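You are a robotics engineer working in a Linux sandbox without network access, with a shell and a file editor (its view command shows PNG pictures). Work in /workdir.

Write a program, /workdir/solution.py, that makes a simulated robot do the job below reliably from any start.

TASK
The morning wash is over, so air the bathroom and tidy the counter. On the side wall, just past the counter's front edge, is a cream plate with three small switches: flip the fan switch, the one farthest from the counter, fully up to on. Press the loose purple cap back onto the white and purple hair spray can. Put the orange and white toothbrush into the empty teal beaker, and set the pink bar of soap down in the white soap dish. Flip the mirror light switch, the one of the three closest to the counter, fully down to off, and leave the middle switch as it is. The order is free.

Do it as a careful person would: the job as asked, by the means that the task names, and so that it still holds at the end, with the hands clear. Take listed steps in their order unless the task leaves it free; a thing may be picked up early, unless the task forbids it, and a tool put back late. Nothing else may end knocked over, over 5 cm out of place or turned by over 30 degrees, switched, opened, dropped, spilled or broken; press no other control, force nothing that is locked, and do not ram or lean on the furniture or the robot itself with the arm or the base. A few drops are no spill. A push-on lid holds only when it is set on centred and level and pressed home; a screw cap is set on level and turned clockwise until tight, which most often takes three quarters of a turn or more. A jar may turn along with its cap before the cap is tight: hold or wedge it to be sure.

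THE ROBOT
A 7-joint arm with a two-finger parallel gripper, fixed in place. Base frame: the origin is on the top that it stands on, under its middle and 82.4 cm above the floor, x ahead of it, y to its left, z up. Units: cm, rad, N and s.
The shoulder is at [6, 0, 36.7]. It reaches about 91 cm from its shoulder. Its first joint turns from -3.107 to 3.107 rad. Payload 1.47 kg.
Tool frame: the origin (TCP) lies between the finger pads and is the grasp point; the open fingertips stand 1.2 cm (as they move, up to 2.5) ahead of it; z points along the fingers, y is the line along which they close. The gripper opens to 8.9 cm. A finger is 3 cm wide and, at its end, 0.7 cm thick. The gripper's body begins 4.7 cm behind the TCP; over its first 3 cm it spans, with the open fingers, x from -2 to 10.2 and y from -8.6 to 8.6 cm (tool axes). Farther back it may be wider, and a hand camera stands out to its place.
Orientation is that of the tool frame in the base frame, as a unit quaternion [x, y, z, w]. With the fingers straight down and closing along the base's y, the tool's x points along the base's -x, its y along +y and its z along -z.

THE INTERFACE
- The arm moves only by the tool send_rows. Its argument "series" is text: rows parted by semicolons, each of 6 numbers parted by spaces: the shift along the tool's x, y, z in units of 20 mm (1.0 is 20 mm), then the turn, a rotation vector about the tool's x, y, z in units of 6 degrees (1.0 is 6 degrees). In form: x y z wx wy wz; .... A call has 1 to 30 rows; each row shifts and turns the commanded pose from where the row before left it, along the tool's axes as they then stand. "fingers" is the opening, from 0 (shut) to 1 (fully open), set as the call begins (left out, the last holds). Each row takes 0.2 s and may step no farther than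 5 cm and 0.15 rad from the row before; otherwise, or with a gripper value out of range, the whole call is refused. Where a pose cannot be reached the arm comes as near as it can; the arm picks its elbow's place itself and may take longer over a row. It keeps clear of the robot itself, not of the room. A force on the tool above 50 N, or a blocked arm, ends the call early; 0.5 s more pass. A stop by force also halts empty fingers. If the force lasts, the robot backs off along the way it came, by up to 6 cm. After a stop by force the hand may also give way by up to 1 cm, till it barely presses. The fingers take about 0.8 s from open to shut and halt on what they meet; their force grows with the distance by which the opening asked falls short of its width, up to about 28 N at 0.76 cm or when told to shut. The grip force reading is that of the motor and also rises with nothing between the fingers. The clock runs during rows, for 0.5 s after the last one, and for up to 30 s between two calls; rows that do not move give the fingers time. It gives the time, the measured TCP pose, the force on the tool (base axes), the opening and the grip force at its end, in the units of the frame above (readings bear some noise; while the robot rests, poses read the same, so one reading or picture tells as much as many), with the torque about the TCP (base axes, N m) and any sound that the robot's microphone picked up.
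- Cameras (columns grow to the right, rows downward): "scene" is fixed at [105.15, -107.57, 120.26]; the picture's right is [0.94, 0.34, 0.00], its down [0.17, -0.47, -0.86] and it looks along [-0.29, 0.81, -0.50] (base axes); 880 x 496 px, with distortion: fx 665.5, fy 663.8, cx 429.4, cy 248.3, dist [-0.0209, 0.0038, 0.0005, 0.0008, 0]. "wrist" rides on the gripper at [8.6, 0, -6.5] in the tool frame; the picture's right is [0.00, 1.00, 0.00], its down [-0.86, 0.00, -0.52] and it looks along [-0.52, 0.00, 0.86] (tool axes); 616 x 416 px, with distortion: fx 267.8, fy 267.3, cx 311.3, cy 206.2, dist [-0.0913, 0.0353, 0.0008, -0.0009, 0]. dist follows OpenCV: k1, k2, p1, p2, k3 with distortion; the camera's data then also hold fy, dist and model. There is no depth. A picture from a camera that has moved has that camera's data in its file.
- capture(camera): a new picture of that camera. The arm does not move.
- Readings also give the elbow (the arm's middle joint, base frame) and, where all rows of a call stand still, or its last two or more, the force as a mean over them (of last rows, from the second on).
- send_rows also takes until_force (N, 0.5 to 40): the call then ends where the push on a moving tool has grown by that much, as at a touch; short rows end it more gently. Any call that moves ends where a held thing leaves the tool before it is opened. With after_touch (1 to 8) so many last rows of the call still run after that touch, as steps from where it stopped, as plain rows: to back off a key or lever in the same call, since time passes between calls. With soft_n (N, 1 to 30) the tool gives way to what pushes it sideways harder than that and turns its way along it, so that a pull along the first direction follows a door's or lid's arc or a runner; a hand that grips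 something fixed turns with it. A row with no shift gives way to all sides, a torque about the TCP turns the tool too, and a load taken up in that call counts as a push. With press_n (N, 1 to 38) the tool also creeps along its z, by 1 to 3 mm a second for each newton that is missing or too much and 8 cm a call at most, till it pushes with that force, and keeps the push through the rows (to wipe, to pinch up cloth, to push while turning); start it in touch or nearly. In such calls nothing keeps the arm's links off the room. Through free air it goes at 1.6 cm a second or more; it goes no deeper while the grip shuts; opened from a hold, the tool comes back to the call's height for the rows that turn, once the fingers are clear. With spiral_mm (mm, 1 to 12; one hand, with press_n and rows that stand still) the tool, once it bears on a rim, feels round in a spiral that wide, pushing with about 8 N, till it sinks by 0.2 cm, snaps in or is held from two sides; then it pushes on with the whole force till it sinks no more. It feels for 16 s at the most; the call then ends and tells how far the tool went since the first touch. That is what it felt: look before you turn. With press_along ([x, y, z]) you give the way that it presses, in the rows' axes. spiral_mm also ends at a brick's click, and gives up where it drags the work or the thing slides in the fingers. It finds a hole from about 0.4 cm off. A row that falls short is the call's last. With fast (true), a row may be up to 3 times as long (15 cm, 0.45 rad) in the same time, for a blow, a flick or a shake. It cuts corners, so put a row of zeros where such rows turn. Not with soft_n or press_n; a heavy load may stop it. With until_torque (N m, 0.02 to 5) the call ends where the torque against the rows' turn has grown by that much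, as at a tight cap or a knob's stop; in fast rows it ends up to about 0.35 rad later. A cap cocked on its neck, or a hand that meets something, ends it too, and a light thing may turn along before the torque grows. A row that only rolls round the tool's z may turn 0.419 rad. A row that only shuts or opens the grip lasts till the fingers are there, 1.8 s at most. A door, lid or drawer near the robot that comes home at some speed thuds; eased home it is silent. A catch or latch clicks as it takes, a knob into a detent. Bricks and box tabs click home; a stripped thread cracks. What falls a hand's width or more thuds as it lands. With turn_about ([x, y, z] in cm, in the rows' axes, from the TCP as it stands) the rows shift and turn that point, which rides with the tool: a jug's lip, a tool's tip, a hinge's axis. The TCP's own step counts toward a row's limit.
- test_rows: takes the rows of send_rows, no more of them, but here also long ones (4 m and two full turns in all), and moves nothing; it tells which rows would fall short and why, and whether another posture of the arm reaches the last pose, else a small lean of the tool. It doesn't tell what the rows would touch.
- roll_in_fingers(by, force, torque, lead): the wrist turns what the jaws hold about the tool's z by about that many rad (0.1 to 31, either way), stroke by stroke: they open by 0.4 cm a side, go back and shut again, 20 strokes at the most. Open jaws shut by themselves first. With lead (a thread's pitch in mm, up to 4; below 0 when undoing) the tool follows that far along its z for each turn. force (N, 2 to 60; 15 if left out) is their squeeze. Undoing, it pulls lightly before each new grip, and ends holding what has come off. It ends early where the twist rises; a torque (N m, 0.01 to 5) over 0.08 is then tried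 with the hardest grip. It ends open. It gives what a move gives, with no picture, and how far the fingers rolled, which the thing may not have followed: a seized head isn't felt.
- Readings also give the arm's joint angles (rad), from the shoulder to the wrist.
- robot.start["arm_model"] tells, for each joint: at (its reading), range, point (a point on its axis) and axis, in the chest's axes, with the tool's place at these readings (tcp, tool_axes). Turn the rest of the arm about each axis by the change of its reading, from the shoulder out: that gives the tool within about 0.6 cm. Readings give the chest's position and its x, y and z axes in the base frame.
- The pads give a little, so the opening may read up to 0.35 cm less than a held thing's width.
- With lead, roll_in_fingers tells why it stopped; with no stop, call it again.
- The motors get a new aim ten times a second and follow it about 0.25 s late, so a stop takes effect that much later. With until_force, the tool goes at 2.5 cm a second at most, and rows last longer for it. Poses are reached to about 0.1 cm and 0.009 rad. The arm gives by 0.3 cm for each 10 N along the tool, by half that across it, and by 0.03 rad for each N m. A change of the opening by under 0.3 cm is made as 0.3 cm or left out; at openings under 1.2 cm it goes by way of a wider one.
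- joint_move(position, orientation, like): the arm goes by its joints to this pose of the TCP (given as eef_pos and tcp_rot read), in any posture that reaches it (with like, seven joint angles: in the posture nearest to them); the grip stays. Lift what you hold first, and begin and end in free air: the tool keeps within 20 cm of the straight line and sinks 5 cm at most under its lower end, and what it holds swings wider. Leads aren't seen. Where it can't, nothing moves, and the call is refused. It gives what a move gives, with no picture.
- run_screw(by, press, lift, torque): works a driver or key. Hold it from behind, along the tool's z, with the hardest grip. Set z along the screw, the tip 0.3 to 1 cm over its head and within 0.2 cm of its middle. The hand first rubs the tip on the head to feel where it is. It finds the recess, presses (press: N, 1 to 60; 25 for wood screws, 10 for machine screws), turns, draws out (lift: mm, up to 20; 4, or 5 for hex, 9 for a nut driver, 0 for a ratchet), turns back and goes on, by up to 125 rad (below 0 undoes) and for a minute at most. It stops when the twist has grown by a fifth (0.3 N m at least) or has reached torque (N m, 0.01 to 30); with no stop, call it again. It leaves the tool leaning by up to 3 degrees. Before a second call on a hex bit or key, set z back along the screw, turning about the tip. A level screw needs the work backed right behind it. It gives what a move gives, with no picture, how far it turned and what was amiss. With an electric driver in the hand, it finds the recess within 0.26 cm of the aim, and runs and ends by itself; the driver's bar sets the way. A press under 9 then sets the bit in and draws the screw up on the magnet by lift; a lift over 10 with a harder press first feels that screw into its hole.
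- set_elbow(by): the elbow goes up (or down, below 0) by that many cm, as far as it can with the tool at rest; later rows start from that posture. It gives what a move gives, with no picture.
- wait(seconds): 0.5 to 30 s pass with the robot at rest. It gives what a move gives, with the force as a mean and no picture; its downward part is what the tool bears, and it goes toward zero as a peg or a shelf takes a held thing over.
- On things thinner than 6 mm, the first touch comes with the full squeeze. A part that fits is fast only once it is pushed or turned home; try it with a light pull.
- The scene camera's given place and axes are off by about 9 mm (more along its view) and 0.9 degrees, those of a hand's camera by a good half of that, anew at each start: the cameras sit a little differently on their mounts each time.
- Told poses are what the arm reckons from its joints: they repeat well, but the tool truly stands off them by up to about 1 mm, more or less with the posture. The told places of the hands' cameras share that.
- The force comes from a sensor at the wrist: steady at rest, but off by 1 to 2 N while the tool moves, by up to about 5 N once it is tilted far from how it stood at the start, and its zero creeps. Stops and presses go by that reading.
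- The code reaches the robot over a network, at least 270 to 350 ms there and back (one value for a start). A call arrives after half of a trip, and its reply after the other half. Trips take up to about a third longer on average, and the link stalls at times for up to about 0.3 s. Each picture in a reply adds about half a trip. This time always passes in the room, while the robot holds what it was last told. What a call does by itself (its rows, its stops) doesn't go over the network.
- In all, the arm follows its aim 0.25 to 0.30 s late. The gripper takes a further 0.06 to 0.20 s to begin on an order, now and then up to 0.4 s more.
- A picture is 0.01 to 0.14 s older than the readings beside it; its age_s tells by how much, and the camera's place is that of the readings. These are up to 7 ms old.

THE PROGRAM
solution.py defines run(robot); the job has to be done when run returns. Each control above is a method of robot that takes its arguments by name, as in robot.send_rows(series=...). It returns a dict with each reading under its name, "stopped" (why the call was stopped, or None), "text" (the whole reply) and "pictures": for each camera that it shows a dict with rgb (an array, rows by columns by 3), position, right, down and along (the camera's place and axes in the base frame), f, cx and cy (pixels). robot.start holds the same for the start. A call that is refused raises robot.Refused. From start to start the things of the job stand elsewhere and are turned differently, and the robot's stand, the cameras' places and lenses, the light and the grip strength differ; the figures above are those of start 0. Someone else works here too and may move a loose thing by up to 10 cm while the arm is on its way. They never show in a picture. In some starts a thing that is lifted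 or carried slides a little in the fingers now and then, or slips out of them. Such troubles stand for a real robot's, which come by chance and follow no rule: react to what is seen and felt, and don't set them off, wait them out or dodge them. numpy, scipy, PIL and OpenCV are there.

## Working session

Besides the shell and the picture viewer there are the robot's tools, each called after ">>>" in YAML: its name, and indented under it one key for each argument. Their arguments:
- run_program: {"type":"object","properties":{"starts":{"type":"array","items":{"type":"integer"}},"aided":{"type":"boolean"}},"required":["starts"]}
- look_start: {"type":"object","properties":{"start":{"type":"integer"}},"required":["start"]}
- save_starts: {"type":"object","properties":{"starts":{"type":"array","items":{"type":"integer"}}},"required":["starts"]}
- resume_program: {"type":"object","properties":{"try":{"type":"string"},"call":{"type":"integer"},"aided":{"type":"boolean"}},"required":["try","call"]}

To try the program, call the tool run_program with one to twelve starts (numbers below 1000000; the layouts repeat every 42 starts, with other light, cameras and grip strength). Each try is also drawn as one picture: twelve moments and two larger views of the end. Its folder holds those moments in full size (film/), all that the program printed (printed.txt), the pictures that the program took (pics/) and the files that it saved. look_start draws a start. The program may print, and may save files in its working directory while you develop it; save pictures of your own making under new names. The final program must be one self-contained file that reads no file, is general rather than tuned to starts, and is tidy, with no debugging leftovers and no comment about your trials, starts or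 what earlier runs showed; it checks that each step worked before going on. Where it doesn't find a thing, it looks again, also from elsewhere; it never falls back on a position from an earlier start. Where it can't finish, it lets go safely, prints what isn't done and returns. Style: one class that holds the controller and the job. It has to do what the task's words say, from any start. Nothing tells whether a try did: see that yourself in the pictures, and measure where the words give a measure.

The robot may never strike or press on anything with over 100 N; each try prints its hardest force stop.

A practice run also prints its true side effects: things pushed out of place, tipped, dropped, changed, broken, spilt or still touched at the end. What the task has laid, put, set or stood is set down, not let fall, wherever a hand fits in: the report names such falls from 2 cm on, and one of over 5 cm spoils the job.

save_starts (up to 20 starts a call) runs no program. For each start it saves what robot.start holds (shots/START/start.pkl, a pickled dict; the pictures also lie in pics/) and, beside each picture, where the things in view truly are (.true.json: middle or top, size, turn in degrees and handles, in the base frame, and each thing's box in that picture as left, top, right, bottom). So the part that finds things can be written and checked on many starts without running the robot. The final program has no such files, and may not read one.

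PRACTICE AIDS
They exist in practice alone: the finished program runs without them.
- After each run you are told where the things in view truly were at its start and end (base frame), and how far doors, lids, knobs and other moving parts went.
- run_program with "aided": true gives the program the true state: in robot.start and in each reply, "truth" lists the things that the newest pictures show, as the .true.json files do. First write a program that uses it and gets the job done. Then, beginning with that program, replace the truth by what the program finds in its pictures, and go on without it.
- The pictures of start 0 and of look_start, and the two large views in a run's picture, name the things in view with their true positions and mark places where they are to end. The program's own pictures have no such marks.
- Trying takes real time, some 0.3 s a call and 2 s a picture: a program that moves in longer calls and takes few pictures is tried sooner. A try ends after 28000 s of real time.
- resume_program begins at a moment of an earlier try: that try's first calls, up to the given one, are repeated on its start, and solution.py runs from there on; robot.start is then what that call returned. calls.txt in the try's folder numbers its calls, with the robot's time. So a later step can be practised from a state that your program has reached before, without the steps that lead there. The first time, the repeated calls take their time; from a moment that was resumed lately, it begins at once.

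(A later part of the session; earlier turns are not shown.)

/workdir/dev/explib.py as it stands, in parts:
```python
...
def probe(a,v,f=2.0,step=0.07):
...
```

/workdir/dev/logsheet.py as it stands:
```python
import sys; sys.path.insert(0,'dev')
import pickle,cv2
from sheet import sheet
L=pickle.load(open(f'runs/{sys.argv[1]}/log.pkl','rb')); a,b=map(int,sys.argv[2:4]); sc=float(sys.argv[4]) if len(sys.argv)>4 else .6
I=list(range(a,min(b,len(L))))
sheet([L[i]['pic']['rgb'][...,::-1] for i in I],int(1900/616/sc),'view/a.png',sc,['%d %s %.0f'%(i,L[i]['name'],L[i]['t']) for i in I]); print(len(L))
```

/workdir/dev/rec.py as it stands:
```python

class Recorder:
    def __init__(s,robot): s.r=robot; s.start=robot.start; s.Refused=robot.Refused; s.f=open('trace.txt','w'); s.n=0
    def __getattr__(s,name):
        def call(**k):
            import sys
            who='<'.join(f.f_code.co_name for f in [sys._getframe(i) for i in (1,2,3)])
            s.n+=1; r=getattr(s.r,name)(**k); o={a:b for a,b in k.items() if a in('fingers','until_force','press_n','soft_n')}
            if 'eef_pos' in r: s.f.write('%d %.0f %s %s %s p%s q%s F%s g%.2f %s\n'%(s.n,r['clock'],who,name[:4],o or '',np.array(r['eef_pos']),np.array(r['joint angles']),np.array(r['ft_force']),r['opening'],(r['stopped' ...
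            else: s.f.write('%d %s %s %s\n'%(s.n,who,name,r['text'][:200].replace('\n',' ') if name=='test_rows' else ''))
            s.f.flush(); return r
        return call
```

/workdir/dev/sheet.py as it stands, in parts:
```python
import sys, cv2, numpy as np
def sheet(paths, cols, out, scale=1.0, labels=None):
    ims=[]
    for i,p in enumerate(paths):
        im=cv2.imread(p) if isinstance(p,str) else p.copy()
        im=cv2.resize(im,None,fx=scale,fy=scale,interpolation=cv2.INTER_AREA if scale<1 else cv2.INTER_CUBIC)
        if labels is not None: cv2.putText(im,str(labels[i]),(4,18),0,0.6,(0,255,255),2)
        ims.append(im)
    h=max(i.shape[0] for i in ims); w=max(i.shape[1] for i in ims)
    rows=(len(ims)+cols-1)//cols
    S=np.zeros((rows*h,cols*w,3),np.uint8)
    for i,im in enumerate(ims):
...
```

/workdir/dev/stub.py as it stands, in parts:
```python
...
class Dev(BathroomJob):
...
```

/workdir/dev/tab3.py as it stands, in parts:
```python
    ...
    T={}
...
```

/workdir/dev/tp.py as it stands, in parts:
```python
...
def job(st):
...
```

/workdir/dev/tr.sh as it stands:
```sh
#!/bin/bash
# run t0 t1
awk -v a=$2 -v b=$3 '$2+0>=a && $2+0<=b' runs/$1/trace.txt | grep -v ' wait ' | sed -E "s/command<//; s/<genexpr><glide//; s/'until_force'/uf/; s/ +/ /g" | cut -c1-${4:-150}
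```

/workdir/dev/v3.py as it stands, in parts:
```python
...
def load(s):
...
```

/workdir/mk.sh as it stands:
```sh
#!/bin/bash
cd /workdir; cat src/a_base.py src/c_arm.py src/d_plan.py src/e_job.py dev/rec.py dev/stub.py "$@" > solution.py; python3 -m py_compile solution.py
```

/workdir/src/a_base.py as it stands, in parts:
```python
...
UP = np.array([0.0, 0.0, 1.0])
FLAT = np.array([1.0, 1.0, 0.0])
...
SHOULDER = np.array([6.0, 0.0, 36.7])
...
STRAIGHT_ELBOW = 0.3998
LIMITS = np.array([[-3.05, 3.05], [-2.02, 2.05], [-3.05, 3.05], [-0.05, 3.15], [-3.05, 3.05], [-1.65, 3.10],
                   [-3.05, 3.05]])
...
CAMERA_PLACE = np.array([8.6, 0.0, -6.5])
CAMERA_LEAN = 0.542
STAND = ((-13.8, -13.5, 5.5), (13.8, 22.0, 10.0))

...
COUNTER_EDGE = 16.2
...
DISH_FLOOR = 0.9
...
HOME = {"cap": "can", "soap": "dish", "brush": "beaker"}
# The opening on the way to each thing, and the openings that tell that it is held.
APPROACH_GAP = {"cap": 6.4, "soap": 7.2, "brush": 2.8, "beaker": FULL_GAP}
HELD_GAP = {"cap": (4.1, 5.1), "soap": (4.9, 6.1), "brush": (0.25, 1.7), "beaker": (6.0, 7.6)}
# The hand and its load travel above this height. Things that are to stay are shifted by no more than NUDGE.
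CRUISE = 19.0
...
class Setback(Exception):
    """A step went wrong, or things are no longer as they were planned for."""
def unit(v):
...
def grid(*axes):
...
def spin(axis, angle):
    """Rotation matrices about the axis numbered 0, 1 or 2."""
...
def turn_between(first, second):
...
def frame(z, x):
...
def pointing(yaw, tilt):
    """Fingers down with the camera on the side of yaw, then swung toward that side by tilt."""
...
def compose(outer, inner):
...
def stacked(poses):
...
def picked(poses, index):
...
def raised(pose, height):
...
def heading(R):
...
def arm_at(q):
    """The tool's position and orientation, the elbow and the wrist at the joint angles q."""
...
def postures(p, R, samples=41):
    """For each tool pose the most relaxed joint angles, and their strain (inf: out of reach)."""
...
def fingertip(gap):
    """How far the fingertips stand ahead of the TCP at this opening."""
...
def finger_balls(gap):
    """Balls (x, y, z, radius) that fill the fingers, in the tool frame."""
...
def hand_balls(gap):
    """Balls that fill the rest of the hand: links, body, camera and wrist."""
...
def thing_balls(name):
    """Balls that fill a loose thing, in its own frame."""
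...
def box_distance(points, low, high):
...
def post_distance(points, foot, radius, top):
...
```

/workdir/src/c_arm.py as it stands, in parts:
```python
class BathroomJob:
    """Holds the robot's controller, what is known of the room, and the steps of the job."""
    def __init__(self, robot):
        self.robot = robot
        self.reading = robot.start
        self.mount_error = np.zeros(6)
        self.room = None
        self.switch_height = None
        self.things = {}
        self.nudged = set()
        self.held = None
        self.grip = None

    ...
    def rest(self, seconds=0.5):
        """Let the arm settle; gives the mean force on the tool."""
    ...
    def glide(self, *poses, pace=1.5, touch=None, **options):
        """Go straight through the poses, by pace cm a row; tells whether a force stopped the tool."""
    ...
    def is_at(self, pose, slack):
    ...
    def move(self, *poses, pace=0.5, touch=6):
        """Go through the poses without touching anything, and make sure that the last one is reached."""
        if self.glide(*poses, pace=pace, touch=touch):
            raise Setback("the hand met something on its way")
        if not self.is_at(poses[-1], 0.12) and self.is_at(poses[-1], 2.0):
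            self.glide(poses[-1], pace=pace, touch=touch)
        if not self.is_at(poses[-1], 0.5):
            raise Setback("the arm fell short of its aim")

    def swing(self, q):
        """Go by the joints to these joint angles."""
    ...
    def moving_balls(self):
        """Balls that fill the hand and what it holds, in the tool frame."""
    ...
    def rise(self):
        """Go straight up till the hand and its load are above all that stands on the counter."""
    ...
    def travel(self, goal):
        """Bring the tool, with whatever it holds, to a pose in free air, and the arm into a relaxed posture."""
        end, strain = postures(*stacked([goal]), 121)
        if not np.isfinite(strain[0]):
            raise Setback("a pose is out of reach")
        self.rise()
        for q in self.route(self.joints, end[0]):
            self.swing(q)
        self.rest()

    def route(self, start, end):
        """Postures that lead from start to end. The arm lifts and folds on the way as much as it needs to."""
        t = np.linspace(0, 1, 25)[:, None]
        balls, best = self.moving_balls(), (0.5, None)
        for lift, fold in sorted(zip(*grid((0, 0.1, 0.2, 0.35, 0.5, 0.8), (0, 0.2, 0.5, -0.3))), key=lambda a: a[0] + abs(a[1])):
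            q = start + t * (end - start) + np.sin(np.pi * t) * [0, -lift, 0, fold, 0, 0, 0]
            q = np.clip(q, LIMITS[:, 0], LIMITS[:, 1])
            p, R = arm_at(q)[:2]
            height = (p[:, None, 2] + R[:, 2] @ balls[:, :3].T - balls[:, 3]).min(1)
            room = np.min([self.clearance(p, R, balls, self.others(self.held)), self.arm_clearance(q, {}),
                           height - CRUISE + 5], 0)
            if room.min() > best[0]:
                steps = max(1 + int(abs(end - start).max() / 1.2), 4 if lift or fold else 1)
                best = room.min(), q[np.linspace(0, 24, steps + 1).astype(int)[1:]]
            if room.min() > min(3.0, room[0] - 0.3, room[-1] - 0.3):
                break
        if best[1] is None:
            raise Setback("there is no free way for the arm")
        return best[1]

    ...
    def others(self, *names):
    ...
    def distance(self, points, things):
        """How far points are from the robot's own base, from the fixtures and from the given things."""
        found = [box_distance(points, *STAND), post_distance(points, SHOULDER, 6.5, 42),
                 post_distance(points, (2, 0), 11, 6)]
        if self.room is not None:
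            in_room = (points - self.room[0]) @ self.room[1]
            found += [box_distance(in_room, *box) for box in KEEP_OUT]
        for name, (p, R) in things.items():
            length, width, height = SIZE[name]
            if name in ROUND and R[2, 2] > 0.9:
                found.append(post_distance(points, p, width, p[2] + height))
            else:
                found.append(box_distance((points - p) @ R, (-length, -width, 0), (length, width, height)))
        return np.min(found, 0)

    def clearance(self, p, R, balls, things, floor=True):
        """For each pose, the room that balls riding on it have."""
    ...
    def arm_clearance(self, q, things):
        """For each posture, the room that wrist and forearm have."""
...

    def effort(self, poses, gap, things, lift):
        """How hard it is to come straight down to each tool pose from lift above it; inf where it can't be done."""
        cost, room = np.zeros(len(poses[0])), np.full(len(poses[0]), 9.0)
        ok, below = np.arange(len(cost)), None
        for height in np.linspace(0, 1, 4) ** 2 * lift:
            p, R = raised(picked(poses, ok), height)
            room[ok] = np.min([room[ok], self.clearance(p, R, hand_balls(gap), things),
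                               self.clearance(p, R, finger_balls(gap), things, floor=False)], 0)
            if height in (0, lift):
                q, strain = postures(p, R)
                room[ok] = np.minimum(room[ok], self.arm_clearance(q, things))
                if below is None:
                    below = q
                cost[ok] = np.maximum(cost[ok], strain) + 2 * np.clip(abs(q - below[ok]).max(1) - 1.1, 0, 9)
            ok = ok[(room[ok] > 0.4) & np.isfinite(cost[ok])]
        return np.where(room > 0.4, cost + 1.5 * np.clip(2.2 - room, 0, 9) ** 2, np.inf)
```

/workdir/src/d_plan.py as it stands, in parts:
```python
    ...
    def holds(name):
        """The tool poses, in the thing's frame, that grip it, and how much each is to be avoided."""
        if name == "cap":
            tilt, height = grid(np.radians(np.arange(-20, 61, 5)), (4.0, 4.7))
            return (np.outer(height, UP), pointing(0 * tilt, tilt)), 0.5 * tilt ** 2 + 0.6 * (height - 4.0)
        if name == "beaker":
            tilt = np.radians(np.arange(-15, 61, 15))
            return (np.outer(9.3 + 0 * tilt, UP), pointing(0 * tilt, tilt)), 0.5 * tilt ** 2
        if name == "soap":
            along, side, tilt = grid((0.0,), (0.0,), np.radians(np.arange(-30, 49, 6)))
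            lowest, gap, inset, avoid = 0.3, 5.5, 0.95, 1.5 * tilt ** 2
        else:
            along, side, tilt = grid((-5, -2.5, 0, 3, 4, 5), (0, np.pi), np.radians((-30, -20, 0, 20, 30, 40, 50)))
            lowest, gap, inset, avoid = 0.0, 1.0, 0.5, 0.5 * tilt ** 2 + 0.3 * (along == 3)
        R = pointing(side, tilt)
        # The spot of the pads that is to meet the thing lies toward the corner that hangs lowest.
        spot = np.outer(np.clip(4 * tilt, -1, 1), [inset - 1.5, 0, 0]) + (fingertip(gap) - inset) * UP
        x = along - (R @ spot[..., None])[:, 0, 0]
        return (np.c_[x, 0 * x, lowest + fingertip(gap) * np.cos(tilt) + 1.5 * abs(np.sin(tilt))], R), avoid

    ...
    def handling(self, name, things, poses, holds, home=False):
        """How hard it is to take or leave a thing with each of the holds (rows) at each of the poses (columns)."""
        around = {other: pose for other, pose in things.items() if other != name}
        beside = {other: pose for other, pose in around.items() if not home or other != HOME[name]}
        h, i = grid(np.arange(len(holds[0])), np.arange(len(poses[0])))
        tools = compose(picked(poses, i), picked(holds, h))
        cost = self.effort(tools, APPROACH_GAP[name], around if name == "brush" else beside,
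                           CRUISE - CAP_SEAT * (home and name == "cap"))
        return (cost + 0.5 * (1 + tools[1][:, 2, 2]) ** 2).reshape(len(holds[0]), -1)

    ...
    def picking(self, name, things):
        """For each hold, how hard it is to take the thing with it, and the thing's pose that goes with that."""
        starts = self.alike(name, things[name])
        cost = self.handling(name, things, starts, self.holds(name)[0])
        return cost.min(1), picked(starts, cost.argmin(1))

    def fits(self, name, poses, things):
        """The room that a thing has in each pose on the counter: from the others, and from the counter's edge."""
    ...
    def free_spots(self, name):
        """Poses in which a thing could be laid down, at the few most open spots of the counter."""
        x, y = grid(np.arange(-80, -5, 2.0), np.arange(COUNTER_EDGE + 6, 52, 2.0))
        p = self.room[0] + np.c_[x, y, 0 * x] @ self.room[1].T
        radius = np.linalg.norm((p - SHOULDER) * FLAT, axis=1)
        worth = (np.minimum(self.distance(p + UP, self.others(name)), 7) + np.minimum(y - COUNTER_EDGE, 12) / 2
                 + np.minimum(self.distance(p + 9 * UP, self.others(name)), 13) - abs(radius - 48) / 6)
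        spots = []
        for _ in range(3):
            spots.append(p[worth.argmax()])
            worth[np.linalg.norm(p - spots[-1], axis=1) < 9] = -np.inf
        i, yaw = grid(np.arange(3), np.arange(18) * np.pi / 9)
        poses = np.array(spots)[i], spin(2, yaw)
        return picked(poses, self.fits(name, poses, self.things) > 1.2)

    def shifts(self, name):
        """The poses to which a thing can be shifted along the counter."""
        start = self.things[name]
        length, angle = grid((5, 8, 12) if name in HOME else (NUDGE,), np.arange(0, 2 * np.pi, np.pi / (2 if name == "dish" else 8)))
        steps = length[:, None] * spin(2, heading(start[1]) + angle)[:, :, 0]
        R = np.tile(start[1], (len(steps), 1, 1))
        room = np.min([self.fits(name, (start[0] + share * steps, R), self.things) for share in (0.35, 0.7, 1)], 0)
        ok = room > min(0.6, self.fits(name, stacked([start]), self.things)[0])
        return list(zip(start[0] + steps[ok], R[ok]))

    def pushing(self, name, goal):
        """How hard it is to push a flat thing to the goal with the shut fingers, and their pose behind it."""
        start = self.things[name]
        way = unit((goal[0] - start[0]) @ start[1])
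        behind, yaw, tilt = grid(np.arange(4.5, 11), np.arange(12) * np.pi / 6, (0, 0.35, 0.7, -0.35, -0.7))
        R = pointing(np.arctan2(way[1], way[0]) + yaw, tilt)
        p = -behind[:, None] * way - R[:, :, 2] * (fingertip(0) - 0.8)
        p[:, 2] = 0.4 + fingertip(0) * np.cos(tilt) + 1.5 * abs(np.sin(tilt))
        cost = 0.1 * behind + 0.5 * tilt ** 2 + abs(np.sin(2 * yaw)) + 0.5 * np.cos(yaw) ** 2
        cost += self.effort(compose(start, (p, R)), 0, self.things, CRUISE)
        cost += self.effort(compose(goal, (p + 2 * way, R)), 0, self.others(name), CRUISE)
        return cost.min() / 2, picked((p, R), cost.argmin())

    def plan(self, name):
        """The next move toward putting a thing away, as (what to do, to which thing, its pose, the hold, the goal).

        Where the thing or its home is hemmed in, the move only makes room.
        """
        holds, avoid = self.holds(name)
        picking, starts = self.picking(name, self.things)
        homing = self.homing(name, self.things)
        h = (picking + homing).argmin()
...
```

View /workdir/view/a.png

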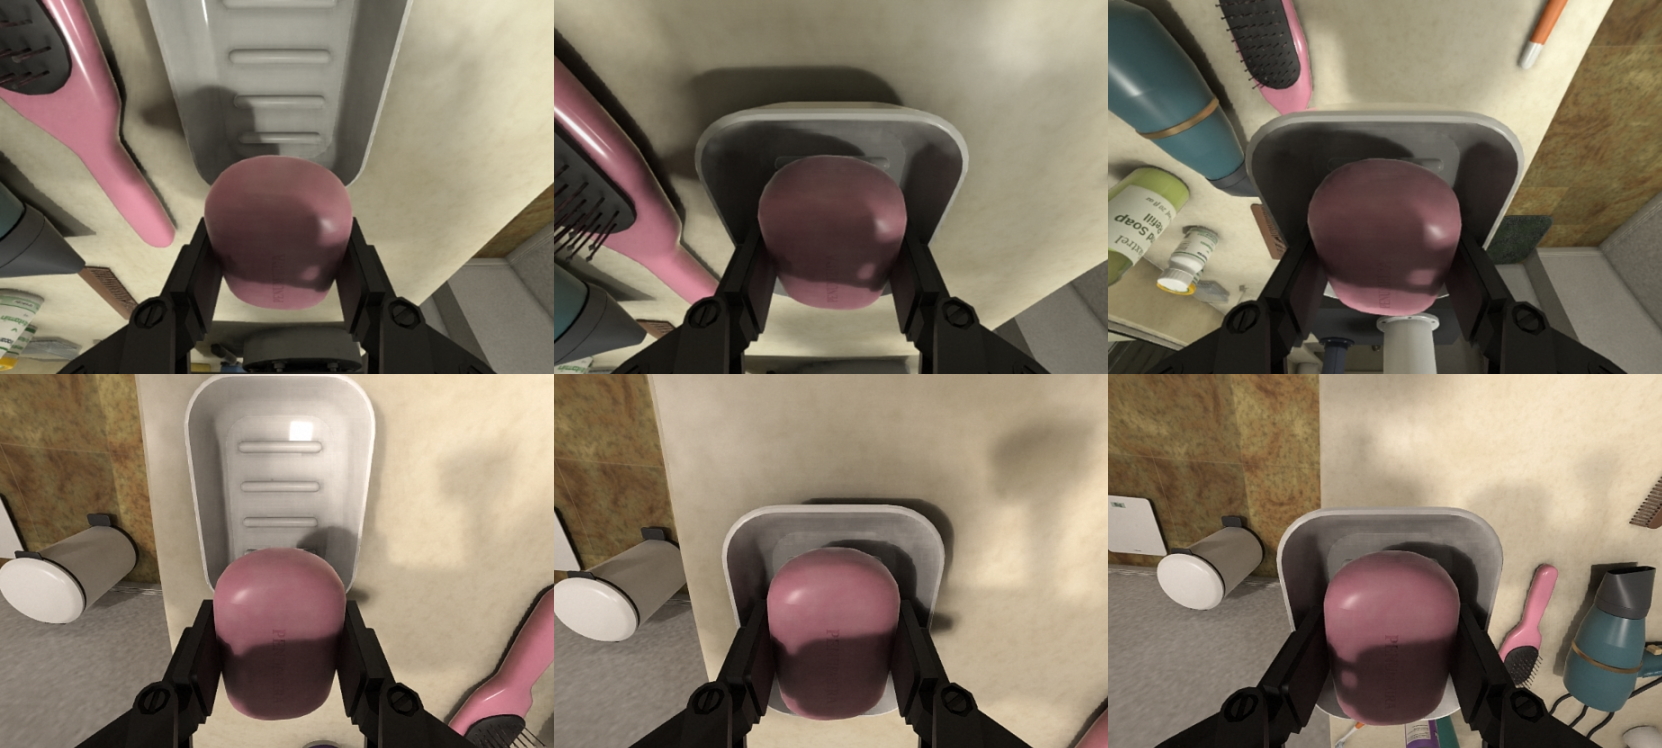

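```bash
cd /workdir
cat > dev/x1.py <<'E'
def run(robot):
    j=Dev(robot); out=[]
    def test(pose):
        p0,R0=j.tool; p,R=pose; turn=turn_between(R0,R)
        return robot.test_rows(series=' '.join('%.4f'%v for v in np.r_[R0.T@(p-p0)/2,turn/np.radians(6)]))['text']
    print(test(raised(j.tool,-8))[:700])
    rng=np.random.default_rng(0)
    j.rise(); j.swing(np.array([.3,-.2,0,1.6,0,1.5,0])); j.rest()
    for i in range(260):
        az=rng.uniform(-.9,1.3); r=rng.uniform(14,34); p=np.array([6+r*np.cos(az),r*np.sin(az),rng.choice([3,3,10,22])])
        R=pointing(az+rng.uniform(-3.1,3.1),rng.uniform(-.5,.8)); q,st=postures(*stacked([(p,R)]),121)
        if not np.isfinite(st[0]) or j.clearance(p[None],R[None],hand_balls(7.2),{})[0]<0: continue
        out.append((p,R,test((p,R))))
    pickle.dump(out,open('probe.pkl','wb'))
    for o in out[:5]: print(o[2][:420])
E
./mk.sh dev/x1.py
```

```text
(no output)
```

>>> resume_program:
  try: "024_start14"
  call: 101
  aided: true

```text
start 14: the program ran to its end; ended at 277 s after 222 calls; force stops 0; side effects: none; picture: runs/025_start14/film.png
truly, at the start (base frame, cm): fan switch middle [92.0, 40.2, 32.0], turned to -26.0 degrees (shut -26.0, open 26.0); hair spray can middle [44.0, 36.3, 7.7], turned -69.0 degrees; toothbrush middle [62.3, 50.7, 0.8], turned -145.0 degrees; tooth beaker middle [46.9, 52.2, 5.0], turned -64.0 degrees; bar of soap middle [14.1, 23.0, 1.5], turned 24.0 degrees; soap dish middle [32.5, 38.2, 1.2], turned 45.0 degrees; mirror light switch middle [85.5, 46.7, 33.2], turned to 26.0 degrees (shut -26.0, open 26.0)
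truly, at the end (base frame, cm): fan switch middle [92.0, 40.2, 33.2], turned to 26.0 degrees (shut -26.0, open 26.0); hair spray can middle [44.0, 36.3, 7.7], turned -69.0 degrees; toothbrush middle [62.3, 50.7, 0.8], turned -145.0 degrees; tooth beaker middle [46.9, 52.2, 5.0], turned -64.0 degrees; bar of soap middle [14.1, 23.0, 1.5], turned 24.0 degrees; soap dish middle [32.5, 38.2, 1.2], turned 45.0 degrees; mirror light switch middle [85.5, 46.7, 32.0], turned to -26.0 degrees (shut -26.0, open 26.0)
truly, parts that move: fan switch turns from -26 (shut) to 26 (open) degrees: -26 at the start, -26 to 26 on the way, 26 at the end; mirror light switch turns from -26 (shut) to 26 (open) degrees: 26 at the start, -26 to 26 on the way, -26 at the end; ceiling light switch turns from -26 (shut) to 26 (open) degrees: 26 at the start, 26 to 26 on the way, 26 at the end
would fall short: row 1 (row 1: the arm would meet the robot's body; short by 8.0 cm and 0.0 rad; another posture of the arm reaches the last pose)
every row is in reach
every row is in reach
every row is in reach
every row is in reach
every row is in reach
```

```bash
cd /workdir && cat > /tmp/p.py <<'E'
import sys; sys.path.insert(0,'dev')
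from tp import *
import pickle,re,collections
O=pickle.load(open('runs/025_start14/probe.pkl','rb'))
print(collections.Counter(re.sub(r'[\d.]+','#',o[2])[:230] for o in O))
class R: start={}
j=BathroomJob(R)
rows=[]
for p,Rr,t in O:
    q,st=postures(p[None],Rr[None],121)
    b=np.vstack([hand_balls(7.2),finger_balls(7.2)]); P=p+b[:,:3]@Rr.T
    ds=(box_distance(P,*STAND)-b[:,3]).min(); dp=(post_distance(P,SHOULDER,6.5,42)-b[:,3]).min()
    rows.append((min(ds,dp),ds,dp,st[0],'short' in t,'another posture' in t, 'body' in t))
A=np.array(rows); A=A[A[:,0].argsort()]
print(A[A[:,0]<5][:,[1,2,3,4,5,6]].round(1).tolist())
print(A[(A[:,0]>=5)&(A[:,4]>0)][:,1:].round(1).tolist())
E
python3 /tmp/p.py
```

```text
Counter({'every row is in reach': 189, "would fall short: row # (row #: the arm would meet the robot's body; short by # cm and # rad; no clear posture reaches the last pose from here)": 7, 'would fall short: row # (row #: joint #, # at its end (# is at the shoulder); short by # cm and # rad; another posture of the arm reaches the last pose)': 4, "would fall short: row # (row #: the arm would meet the robot's body; short by # cm and # rad; another posture of the arm reaches the last pose)": 4, 'would fall short: row # (row #: joint # at its end (# is at the shoulder); short by # cm and # rad; another posture of the arm reaches the last pose)': 2, 'would fall short: row # (row #: joint # at its end (# is at the shoulder); short by # cm and # rad; no clear posture reaches the last pose from here)': 2, "would fall short: row # (row #: the arm would meet the robot's body; short by # cm and # rad; no clear posture reaches the last pose from here; it does with the tool turned by [-#, #, #] rad about the base axes)": 2, 'would fall short: row # (row #: joint # at its end (# is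 at the shoulder); short by # cm and # rad; no clear posture reaches the last pose from here; it does with the tool turned by [-#, #, -#] rad about the base axes)': 1, "would fall short: row # (row #: the arm would meet the robot's body; short by # cm and # rad; no clear posture reaches the last pose from here; it does with the tool turned by [-#, -#, -#] rad about the base axes)": 1, 'would fall short: row # (row #: joint #, # at its end (# is at the shoulder); short by # cm and # rad; no clear posture reaches the last pose from here)': 1, "would fall short: row # (row #: the arm would meet the robot's body; short by # cm and # rad; no clear posture reaches the last pose from here; it does with the tool turned by [#, -#, #] rad about the base axes)": 1, "would fall short: row # (row #: the arm would meet the robot's body; short by # cm and # rad; no clear posture reaches the last pose from here; it does with the tool turned by [-#, #, -#] rad about the base axes)": 1})
[[-2.2, 3.7, 1.4, 1.0, 0.0, 1.0], [-2.2, 7.2, 1.5, 1.0, 0.0, 1.0], [-1.9, 2.1, 3.5, 1.0, 0.0, 0.0], [-1.6, 4.1, 1.9, 1.0, 0.0, 1.0], [-1.4, 5.1, 2.1, 1.0, 0.0, 1.0], [-1.3, 4.9, 1.4, 1.0, 0.0, 1.0], [-1.0, 1.2, 2.3, 1.0, 0.0, 0.0], [-0.9, 3.6, 1.4, 1.0, 0.0, 1.0], [-0.7, 2.9, 2.9, 1.0, 0.0, 1.0], [-0.6, 0.2, 1.8, 1.0, 0.0, 0.0], [-0.6, 5.5, 2.7, 1.0, 0.0, 1.0], [-0.2, 3.4, 1.1, 0.0, 0.0, 0.0], [0.1, 11.4, 0.5, 0.0, 0.0, 0.0], [0.1, 5.2, 1.0, 1.0, 0.0, 1.0], [5.5, 0.1, 2.0, 1.0, 0.0, 1.0], [1.2, 0.2, 1.2, 0.0, 0.0, 0.0], [0.3, 9.9, 1.0, 0.0, 0.0, 0.0], [0.3, 10.3, 0.8, 0.0, 0.0, 0.0], [0.3, 5.7, 0.9, 0.0, 0.0, 0.0], [0.4, 1.1, 1.2, 1.0, 0.0, 1.0], [0.5, 7.3, 1.5, 0.0, 0.0, 0.0], [3.6, 0.6, 1.2, 1.0, 0.0, 1.0], [0.6, 2.7, 1.9, 0.0, 0.0, 0.0], [0.7, 9.8, 1.1, 0.0, 0.0, 0.0], [0.7, 14.3, 0.5, 0.0, 0.0, 0.0],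 [0.7, 7.2, 1.0, 0.0, 0.0, 0.0], [0.8, 9.7, 1.1, 0.0, 0.0, 0.0], [0.9, 2.4, 1.4, 0.0, 0.0, 0.0], [0.9, 8.9, 1.5, 0.0, 0.0, 0.0], [1.0, 2.5, 1.2, 0.0, 0.0, 0.0], [1.0, 9.3, 1.2, 1.0, 1.0, 1.0], [1.1, 12.6, 1.7, 0.0, 0.0, 0.0], [1.2, 3.0, 3.1, 1.0, 0.0, 0.0], [4.5, 1.3, 3.3, 1.0, 1.0, 0.0], [1.5, 17.6, 0.4, 0.0, 0.0, 0.0], [1.6, 7.0, 0.6, 0.0, 0.0, 0.0], [12.5, 1.7, 2.2, 1.0, 1.0, 0.0], [1.9, 6.8, 1.5, 0.0, 0.0, 0.0], [2.0, 18.6, 0.5, 0.0, 0.0, 0.0], [4.1, 2.1, 1.7, 0.0, 0.0, 0.0], [2.2, 14.7, 2.0, 0.0, 0.0, 0.0], [2.2, 5.0, 0.8, 0.0, 0.0, 0.0], [2.2, 10.0, 1.0, 0.0, 0.0, 0.0], [2.3, 3.8, 1.1, 0.0, 0.0, 0.0], [3.5, 2.3, 2.1, 1.0, 1.0, 1.0], [9.8, 2.3, 1.6, 0.0, 0.0, 0.0], [11.1, 2.4, 2.3, 0.0, 0.0, 0.0], [2.5, 2.5, 1.1, 0.0, 0.0, 0.0], [4.9, 2.5, 1.5, 1.0, 1.0, 0.0], [2.9, 2.5, 1.4, 0.0, 0.0, 0.0], [2.7, 12.5, 0.5, 0.0, 0.0, 0.0], [7.4, 2.8, 2.6, 1.0, 1.0, 0.0], [3.9, 2.8, 1.8, 0.0, 0.0, 0.0], [3.6, 2.8, 2.4, 1.0, 1.0, 0.0], [2.9, 14.0, 0.8, 0.0, 0.0, 0.0], [12.1, 2.9, 1.9, 0.0, 0.0, 0.0], [12.3, 2.9, 2.5, 1.0, 1.0, 0.0], [3.0, 4.4, 1.5, 0.0, 0.0, 0.0], [9.9, 3.0, 1.6, 0.0, 0.0, 0.0], [11.4, 3.0, 2.0, 0.0, 0.0, 0.0], [3.2, 18.0, 0.5, 0.0, 0.0, 0.0], [3.5, 5.2, 0.8, 0.0, 0.0, 0.0], [3.5, 5.4, 1.1, 0.0, 0.0, 0.0], [10.8, 3.5, 1.5, 0.0, 0.0, 0.0], [3.5, 11.3, 0.6, 0.0, 0.0, 0.0], [9.2, 3.5, 1.9, 0.0, 0.0, 0.0], [4.9, 3.7, 1.7, 1.0, 1.0, 1.0], [3.7, 4.1, 1.6, 0.0, 0.0, 0.0], [3.9, 7.3, 2.3, 0.0, 0.0, 0.0], [4.1, 6.6, 1.0, 0.0, 0.0, 0.0], [4.1, 12.0, 0.9, 0.0, 0.0, 0.0], [4.2, 5.0, 1.3, 0.0, 0.0, 0.0], [4.3, 11.5, 1.0, 0.0, 0.0, 0.0], [4.3, 5.7, 1.3, 0.0, 0.0, 0.0], [4.3, 7.1, 1.1, 0.0, 0.0, 0.0], [10.7, 4.5, 0.9, 0.0, 0.0, 0.0], [4.6, 8.0, 1.1, 0.0, 0.0, 0.0], [4.6, 5.3, 1.6, 0.0, 0.0, 0.0], [4.7, 17.3, 0.4, 0.0, 0.0, 0.0], [4.9, 6.2, 1.9, 1.0, 1.0, 1.0], [11.6, 5.0, 1.6, 0.0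, 0.0, 0.0]]
[]
```

```bash
cd /workdir && cat > /tmp/p.py <<'E'
import sys; sys.path.insert(0,'dev')
from tp import *
import pickle,re
j=job(17); do,m,s,h,g=j.plan('soap'); goal=raised(compose(s,h),CRUISE); end=postures(*stacked([goal]),121)[0][0]
j.reading={'opening':7.2}
for q in j.route(np.array([-0.93,1.87,1.64,1.43,-0.52,-0.94,-1.47]),end): print(q,*arm_at(q)[0:1],arm_at(q)[3],j.arm_clearance(q[None],{}))
for q in j.route(np.array([-0.74,-0.01,0.6,2.52,-0.08,0.4,0.19]),end): print(q,*arm_at(q)[0:1],arm_at(q)[3],j.arm_clearance(q[None],{}))
j=job(26); o,A=j.room; R=pointing(heading(A)-.45,.85+CAMERA_LEAN); goal=(o+A@[-38,20,48]-R@CAMERA_PLACE,R); end=postures(*stacked([goal]),121)[0][0];j.reading={'opening':8.9}
for q in j.route(np.array([0.48,-0.02,-0.36,2.04,0.43,1.15,-1.75]),end): print(q,*arm_at(q)[0:1],arm_at(q)[3],j.arm_clearance(q[None],{}))
st=pickle.load(open('shots/0/start.pkl','rb')); print([x['range'] for x in st['arm_model']['joints']])
O=pickle.load(open('runs/025_start14/probe.pkl','rb'))
for p,Rr,t in O:
    q,s=postures(p[None],Rr[None],121)
    b=np.vstack([hand_balls(7.2),finger_balls(7.2)]); P=p+b[:,:3]@Rr.T
    ds=(box_distance(P,*STAND)-b[:,3]).min()
    if ds>1.2 and ('short' in t or q[0,3]>3.0): print(q[0],j.arm_clearance(q,{}),t[34:70], 'no clear' in t)
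E
python3 /tmp/p.py 2>&1 | cut -c1-170
```

```text
[-0.82  0.93  1.1   1.98 -0.3  -0.27 -0.64] [74.66 14.37 32.01] [51.76  3.12 36.02] [19.82]
[-0.71 -0.01  0.57  2.53 -0.08  0.4   0.19] [49.76 -6.33 20.4 ] [37.03 -4.24 42.77] [11.78]
[-0.59 -0.95  0.03  3.07  0.14  1.07  1.02] [22.91 -8.5  21.65] [16.6  -6.54 46.62] [1.4]
[-0.59 -0.95  0.03  3.07  0.14  1.07  1.02] [22.91 -8.5  21.65] [16.6  -6.54 46.62] [1.4]
[ 0.31 -0.1  -0.15  2.55  0.14  0.01 -0.85] [57.05  7.23 30.42] [35.78  4.65 44.83] [11.48]
[ 0.15 -0.18  0.05  3.06 -0.15 -1.14  0.05] [46.03 11.93 38.38] [21.94  3.14 35.3 ] [1.02]
Traceback (most recent call last):
  File "/tmp/p.py", line 10, in <module>
    st=pickle.load(open('shots/0/start.pkl','rb')); print([x['range'] for x in st['arm_model']['joints']])
                                                                               ~~~~~~~~~~~~~~~^^^^^^^^^^
KeyError: 'joints'
```

```bash
cd /workdir && cat > /tmp/p.py <<'E'
import sys; sys.path.insert(0,'dev')
from tp import *
import pickle,re,glob
class R: start={}
j=BathroomJob(R)
O=pickle.load(open('runs/025_start14/probe.pkl','rb'))
for p,Rr,t in O:
    q,s=postures(p[None],Rr[None],121)
    b=np.vstack([hand_balls(7.2),finger_balls(7.2)]); P=p+b[:,:3]@Rr.T
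    ds=(box_distance(P,*STAND)-b[:,3]).min()
    if ds>1.2 and (('body' in t) or q[0,3]>3.02): print(q[0],j.arm_clearance(q,{}),t[34:60], 'no clear' in t)
Q=np.array([[float(x) for x in m.split()] for f in glob.glob('runs/02[34]*/trace.txt') for m in re.findall(r'join.*? q\[([^\]]*)\]',open(f).read())])
c=j.arm_clearance(Q,{}); k=c.argsort()[:6]; print(np.c_[Q[k],c[k]])
E
python3 /tmp/p.py 2>&1 | cut -c1-170
```

```text
[ 0.3   1.17 -0.03  2.97  0.54 -1.47  0.77] [-7.53] e arm would meet the robot True
[-0.59  0.78 -0.33  3.1  -0.21 -1.43  0.15] [-3.94] int 4 at its end (1 is at  False
[-0.82 -0.13  0.09  3.05  0.04  0.22  1.98] [1.18]  False
[ 0.7   1.07 -0.06  3.05 -0.07 -1.5   0.  ] [-7.66]  False
[-0.   -0.66  0.01  3.02 -0.2   0.54  0.58] [1.36]  False
[ 0.65 -0.92 -0.07  3.03  0.06  1.24  0.48] [2.28]  False
[-0.66  0.26 -0.49  2.92 -1.95 -0.51 -0.15] [4.33] e arm would meet the robot False
[ 0.02  0.59  0.41  3.09  0.73 -0.72  0.63] [-1.34]  False
[-0.39  0.8   0.78  3.1   0.85 -1.36  0.05] [-1.1]  False
[ 0.75  1.43 -0.42  2.9   0.27 -1.6   1.02] [-3.42] e arm would meet the robot True
[ 0.79 -0.84 -0.11  3.08 -0.43  0.74 -2.03] [0.39]  False
[-0.23  0.2   0.4   3.1   1.3  -0.52  0.29] [0.44] e arm would meet the robot False
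[-0.54 -0.66 -0.01  3.05  0.32  0.47 -0.73] [0.52]  False
[ 0.05 -1.15 -0.51  3.09 -0.53  1.16 -2.32] [0.24]  False
[ 0.8  -0.94  0.14  3.08 -0.29  1.16 -1.06] [1.07]  False
[ 0.05 -0.17  0.07  3.05  2.27  0.13 -2.51] [1.26] int 4 at its end (1 is at  False
[-0.39 -0.94  0.14  3.09 -0.36  1.2  -1.01] [0.74]  False
[ 0.02 -0.09 -0.04  3.03 -0.48  0.16  1.31] [1.48]  False
[-1.02 -0.18  0.31  3.03  0.01  0.49  2.9 ] [1.6]  False
[ 0.36 -0.06  0.11  2.91  2.68 -0.    0.48] [3.89] e arm would meet the robot False
[[ 0.01 -0.86 -0.17  3.05  0.31  1.26  0.83  1.35]
 [ 0.56 -0.77 -0.1   2.99  0.29  1.19  0.81  2.61]
 [ 0.58 -0.78 -0.13  2.99  0.26  1.19  0.81  2.64]
 [ 1.62 -0.16 -0.96  2.95  0.39 -1.17 -0.23  3.11]
 [ 1.86 -0.13 -0.93  2.94  0.65 -1.22 -0.27  3.31]
 [ 0.27 -0.66 -0.07  2.93  0.28  1.18  0.67  3.9 ]]
```

```bash
cd /workdir && python3 - <<'E'
s=open('src/a_base.py').read()
s=s.replace("[-0.05, 3.15]","[-0.05, 3.06]").replace("STAND = ((-13.8, -13.5, 5.5), (13.8, 22.0, 10.0))","STAND = ((-14.3, -14.0, -9), (14.3, 22.5, 10.5))")
open('src/a_base.py','w').write(s)
s=open('src/c_arm.py').read()
s=s.replace('''        found = [box_distance(points, *STAND), post_distance(points, SHOULDER, 6.5, 42),
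                 post_distance(points, (2, 0), 11, 6)]''','''        found = [box_distance(points, *STAND), post_distance(points, SHOULDER, 7, 42)]''')
a=s.index("    def effort(")
s=s[:a]+'''    def effort(self, poses, gap, things, lift):
        """How hard it is to come straight down to each tool pose from lift above it; inf where it can't be done."""
        room = np.minimum(self.clearance(*poses, hand_balls(gap), things),
                          self.clearance(*poses, finger_balls(gap), things, floor=False))
        cost, ok = np.full(len(room), np.inf), room > 0.4
        if ok.any():
            p, R = picked(poses, ok)
            (low, strain), (high, strain_high) = postures(p, R), postures(p + lift * UP, R)
            room = np.min([room[ok], self.arm_clearance(low, things), self.arm_clearance(high, things)], 0)
            total = (np.maximum(strain, strain_high) + 2 * np.clip(abs(high - low).max(1) - 1.1, 0, 9)
                     + 1.5 * np.clip(2.2 - room, 0, 9) ** 2)
            for p0, R0 in self.balked:
                total += 5 * (np.linalg.norm((p - p0) * FLAT, axis=1) < 2.5) * ((R * R0).sum((1, 2)) > 2.9)
            cost[ok] = np.where(room > 0.4, total, np.inf)
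        return cost
'''
s=s.replace("        self.nudged = set()\n","        self.nudged = set()\n        self.balked = []\n")
s=s.replace('''        if self.glide(*poses, pace=pace, touch=touch):
            raise Setback("the hand met something on its way")
        if not self.is_at(poses[-1], 0.12) and self.is_at(poses[-1], 2.0):
            self.glide(poses[-1], pace=pace, touch=touch)
        if not self.is_at(poses[-1], 0.5):
            raise Setback("the arm fell short of its aim")''','''        stopped = self.glide(*poses, pace=pace, touch=touch)
        if not stopped and not self.is_at(poses[-1], 0.15) and self.is_at(poses[-1], 2.0):
            stopped = self.glide(poses[-1], pace=pace, touch=touch)
        if stopped or not self.is_at(poses[-1], 0.5):
            self.balked.append(poses[-1])
            raise Setback("the hand met something on its way" if stopped else "the arm fell short of its aim")''')
s=s.replace('''        for q in self.route(self.joints, end[0]):
            self.swing(q)
        self.rest()''','''        self.balked.append(goal)
        for q in self.route(self.joints, end[0]):
            self.swing(q)
        self.balked.pop()
        self.rest()''')
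s=s.replace("balls, best = self.moving_balls(), (0.5, None)","balls, best = self.moving_balls(), (-np.inf, None)")
s=s.replace('''                break
        if best[1] is None:''','''                break
        if best[0] < min(0.5, room[0] - 0.3):''')
open('src/c_arm.py','w').write(s)
s=open('src/d_plan.py').read()
s=s.replace("lowest, gap, inset, avoid = 0.3, 5.5, 0.95, 1.5 * tilt ** 2","lowest, gap, inset, avoid = 0.55 - 0.4 * abs(tilt), 5.5, 0.9, 1.5 * tilt ** 2")
s=s.replace('''        cost = self.handling(name, things, starts, self.holds(name)[0])
''','''        cost = self.handling(name, things, starts, self.holds(name)[0])
        if self.clearance(*stacked([things[name]]), thing_balls(name), {}, floor=False)[0] < -0.2:
            cost += np.inf
''')
open('src/d_plan.py','w').write(s)
E
(python3 dev/tp.py 3 4 9 10 11 14 17 7 35 > /tmp/a.txt 2>&1 & python3 dev/tp.py 22 26 32 40 41 36 12 18 > /tmp/b.txt 2>&1; wait); cat /tmp/a.txt /tmp/b.txt; python3 dev/logsheet.py 024_start32 0 30 .5
```

```text
 3 | soap 5.8 | cap 0.9 | brush 1.2
 4 | soap 5.3 | cap 0.3 | brush 0.9
 9 | soap 3.1 | cap 0.2 | brush lay_down:brush:1.5 0.3
10 | soap push:soap:13.0[10.  7.] 7.5 | cap 0.9 | brush 0.3
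11 | soap push:soap:7.2[ -3. -12.] 1.6 | cap 0.2 | brush 1.2
14 | soap push:soap:7.4[ 0. -8.] 0.8 | cap 2.0 | brush 1.4
17 | soap lay_down:soap:7.5 1.4 | cap 1.5 | brush 0.5
 7 | soap 1.1 | cap 0.1 | brush lay_down:brush:1.4 0.4
35 | soap 4.5 | cap 0.0 | brush 1.0
22 | soap NONE | cap 0.1 | brush 0.6
26 | soap push:soap:8.8[8. 0.] 3.4 | cap 0.0 | brush 0.7
32 | soap 5.4 | cap 2.3 | brush 0.4
40 | soap push:soap:6.3[  4. -11.] 0.4 | cap lay_down:cap:4.9 0.2 | brush 0.5
41 | soap push:soap:4.6[-1. -5.] 1.1 | cap 0.5 | brush 1.3
36 | soap 1.1 | cap 5.6 | brush 0.4
12 | soap 2.8 | cap 1.5 | brush 3.9
18 | soap 1.4 | cap 0.0 | brush lay_down:brush:3.2 0.8
32
```

View /workdir/view/a.png

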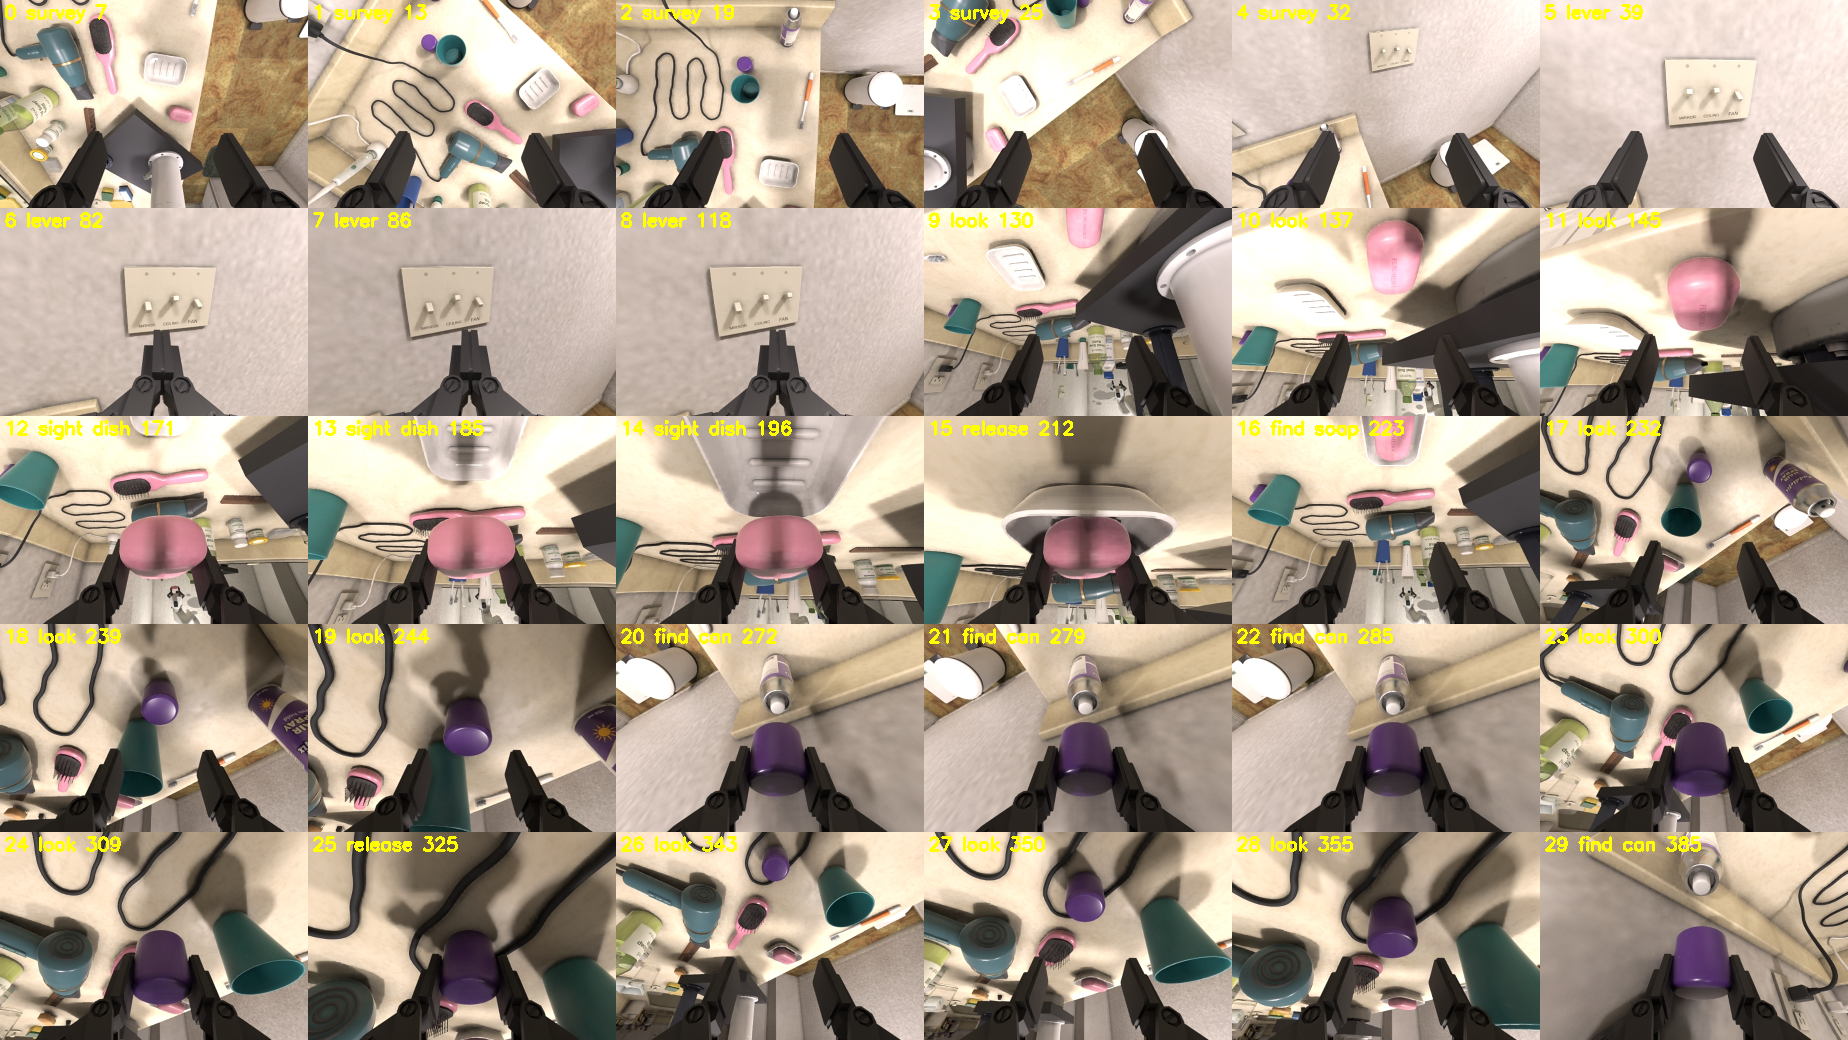

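```bash
cd /workdir && python3 - <<'E'
s=open('src/d_plan.py').read()
s=s.replace("np.arange(0, 2 * np.pi, np.pi / (2 if name == \"dish\" else 8)))\n        steps = length[:, None] * spin(2, heading(start[1]) + angle)[:, :, 0]","np.arange(16) * np.pi / 8)\n        steps = length[:, None] * spin(2, angle)[:, :, 0]")
a=s.index('    def pushing('); b=s.index('    def plan(')
s=s[:a]+'''    def pushing(self, name, goal):
        """How hard it is to bring a flat thing to the goal with the shut fingers, and their pose in its frame.

        They go behind the slippery soap, and onto the floor of the dish.
        """
        start, inside = self.things[name], name == "dish"
        way = unit((goal[0] - start[0]) @ start[1])
        behind, yaw, tilt = grid((0.0, -1.2) if inside else np.arange(4.5, 11), np.arange(12) * np.pi / 6,
                                 (0, 0.35, 0.7, -0.35, -0.7))
        R = pointing(np.arctan2(way[1], way[0]) + yaw, tilt)
        p = -behind[:, None] * way - R[:, :, 2] * (fingertip(0) - 0.8)
        p[:, 2] = (DISH_FLOOR if inside else 0.4) + fingertip(0) * np.cos(tilt) + 1.5 * abs(np.sin(tilt))
        cost = 0.1 * abs(behind) + 0.5 * tilt ** 2 + (not inside) * (abs(np.sin(2 * yaw)) + 0.5 * np.cos(yaw) ** 2)
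        cost += self.effort(compose(start, (p, R)), 0, self.others(name) if inside else self.things, CRUISE)
        cost += self.effort(compose(goal, (p + 2 * way * (not inside), R)), 0, self.others(name), CRUISE)
        return cost.min() / 2, picked((p, R), cost.argmin())

'''+s[b:]
s=s.replace('''        cost = self.effort(tools, APPROACH_GAP[name], around if name == "brush" else beside,
''','''        cost = self.effort(tools, (RELEASE_GAP if home else APPROACH_GAP)[name], around if name == "brush" else beside,
''')
s=s.replace("np.arange(COUNTER_EDGE + 6, 52, 2.0))","np.arange(COUNTER_EDGE + 6, 41, 2.0))")
open('src/d_plan.py','w').write(s)
s=open('src/a_base.py').read()
s=s.replace('''# The opening on the way to each thing, and the openings that tell that it is held.''','''# The opening on the way to each thing, the one that lets it go, and those that tell that it is held.''')
s=s.replace('''HELD_GAP = {''','''RELEASE_GAP = {"cap": 6.2, "soap": 5.95, "brush": 3.0, "beaker": 8.6}
HELD_GAP = {''')
open('src/a_base.py','w').write(s)
E
python3 dev/tp.py 22 7 10 26
cat > dev/data.py <<'E'
import sys; sys.path.insert(0,'dev')
import pickle,glob,numpy as np,cv2
from sheet import sheet
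NAMES={'hair spray can':'can','tooth beaker':'beaker','toothbrush':'brush','bar of soap':'soap','soap dish':'dish','lid':'cap'}
def log(r): return pickle.load(open(f'/workdir/runs/{r}/log.pkl','rb'))
def tru(e,key='truth'): return {NAMES[t['name']]:t for t in (e[key] if key=='truth' else e[key].values()) if t['name'] in NAMES and not (t['name']=='lid' and abs(t['size'][0]-4.8)>.11)}
def proj(p,P):
    K=np.array([[p['f'],0,p['cx']],[0,p['fy'],p['cy']],[0,0,1]]); Q=(np.reshape(P,(-1,3))-p['position'])@np.column_stack([p['right'],p['down'],p['along']])
    return cv2.projectPoints(Q,np.zeros(3),np.zeros(3),K,np.array(p['dist'],float))[0][:,0]
def crop(p,c,r,size=150):
    uv=proj(p,c)[0]; k=r*268/np.linalg.norm(p['position']-c)
    M=np.array([[2*k/size,0,uv[0]-k],[0,2*k/size,uv[1]-k]]); return cv2.warpAffine(p['rgb'][...,::-1],M,(size,size),flags=cv2.INTER_CUBIC|cv2.WARP_INVERSE_MAP)
E
python3 - <<'E'
import sys; sys.path.insert(0,'dev')
from data import *
ims=[]
for r in sorted(glob.glob('runs/024*/log.pkl'))+['runs/023_start0/log.pkl']:
    L=log(r.split('/')[1]); n=0
    for e in L:
        T=tru(e)
        if 'dish' in T and n<5 and (e['name'] in('survey','sight dish')):
            uv=proj(e['pic'],T['dish']['centre'])[0]
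            if 20<uv[0]<600 and 20<uv[1]<400: ims.append(crop(e['pic'],np.array(T['dish']['centre']),9.5,155)); n+=1
sheet(ims,12,'view/a.png')
E
```

```text
22 | soap push:dish:4.7[3. 3.] 1.7 | cap 0.1 | brush 0.6
 7 | soap 1.0 | cap 0.1 | brush lay_down:brush:1.4 0.4
10 | soap push:soap:9.0[11.  5.] 2.5 | cap 0.9 | brush 0.3
26 | soap push:soap:7.6[ 8. -0.] 2.2 | cap 0.0 | brush 0.7
```

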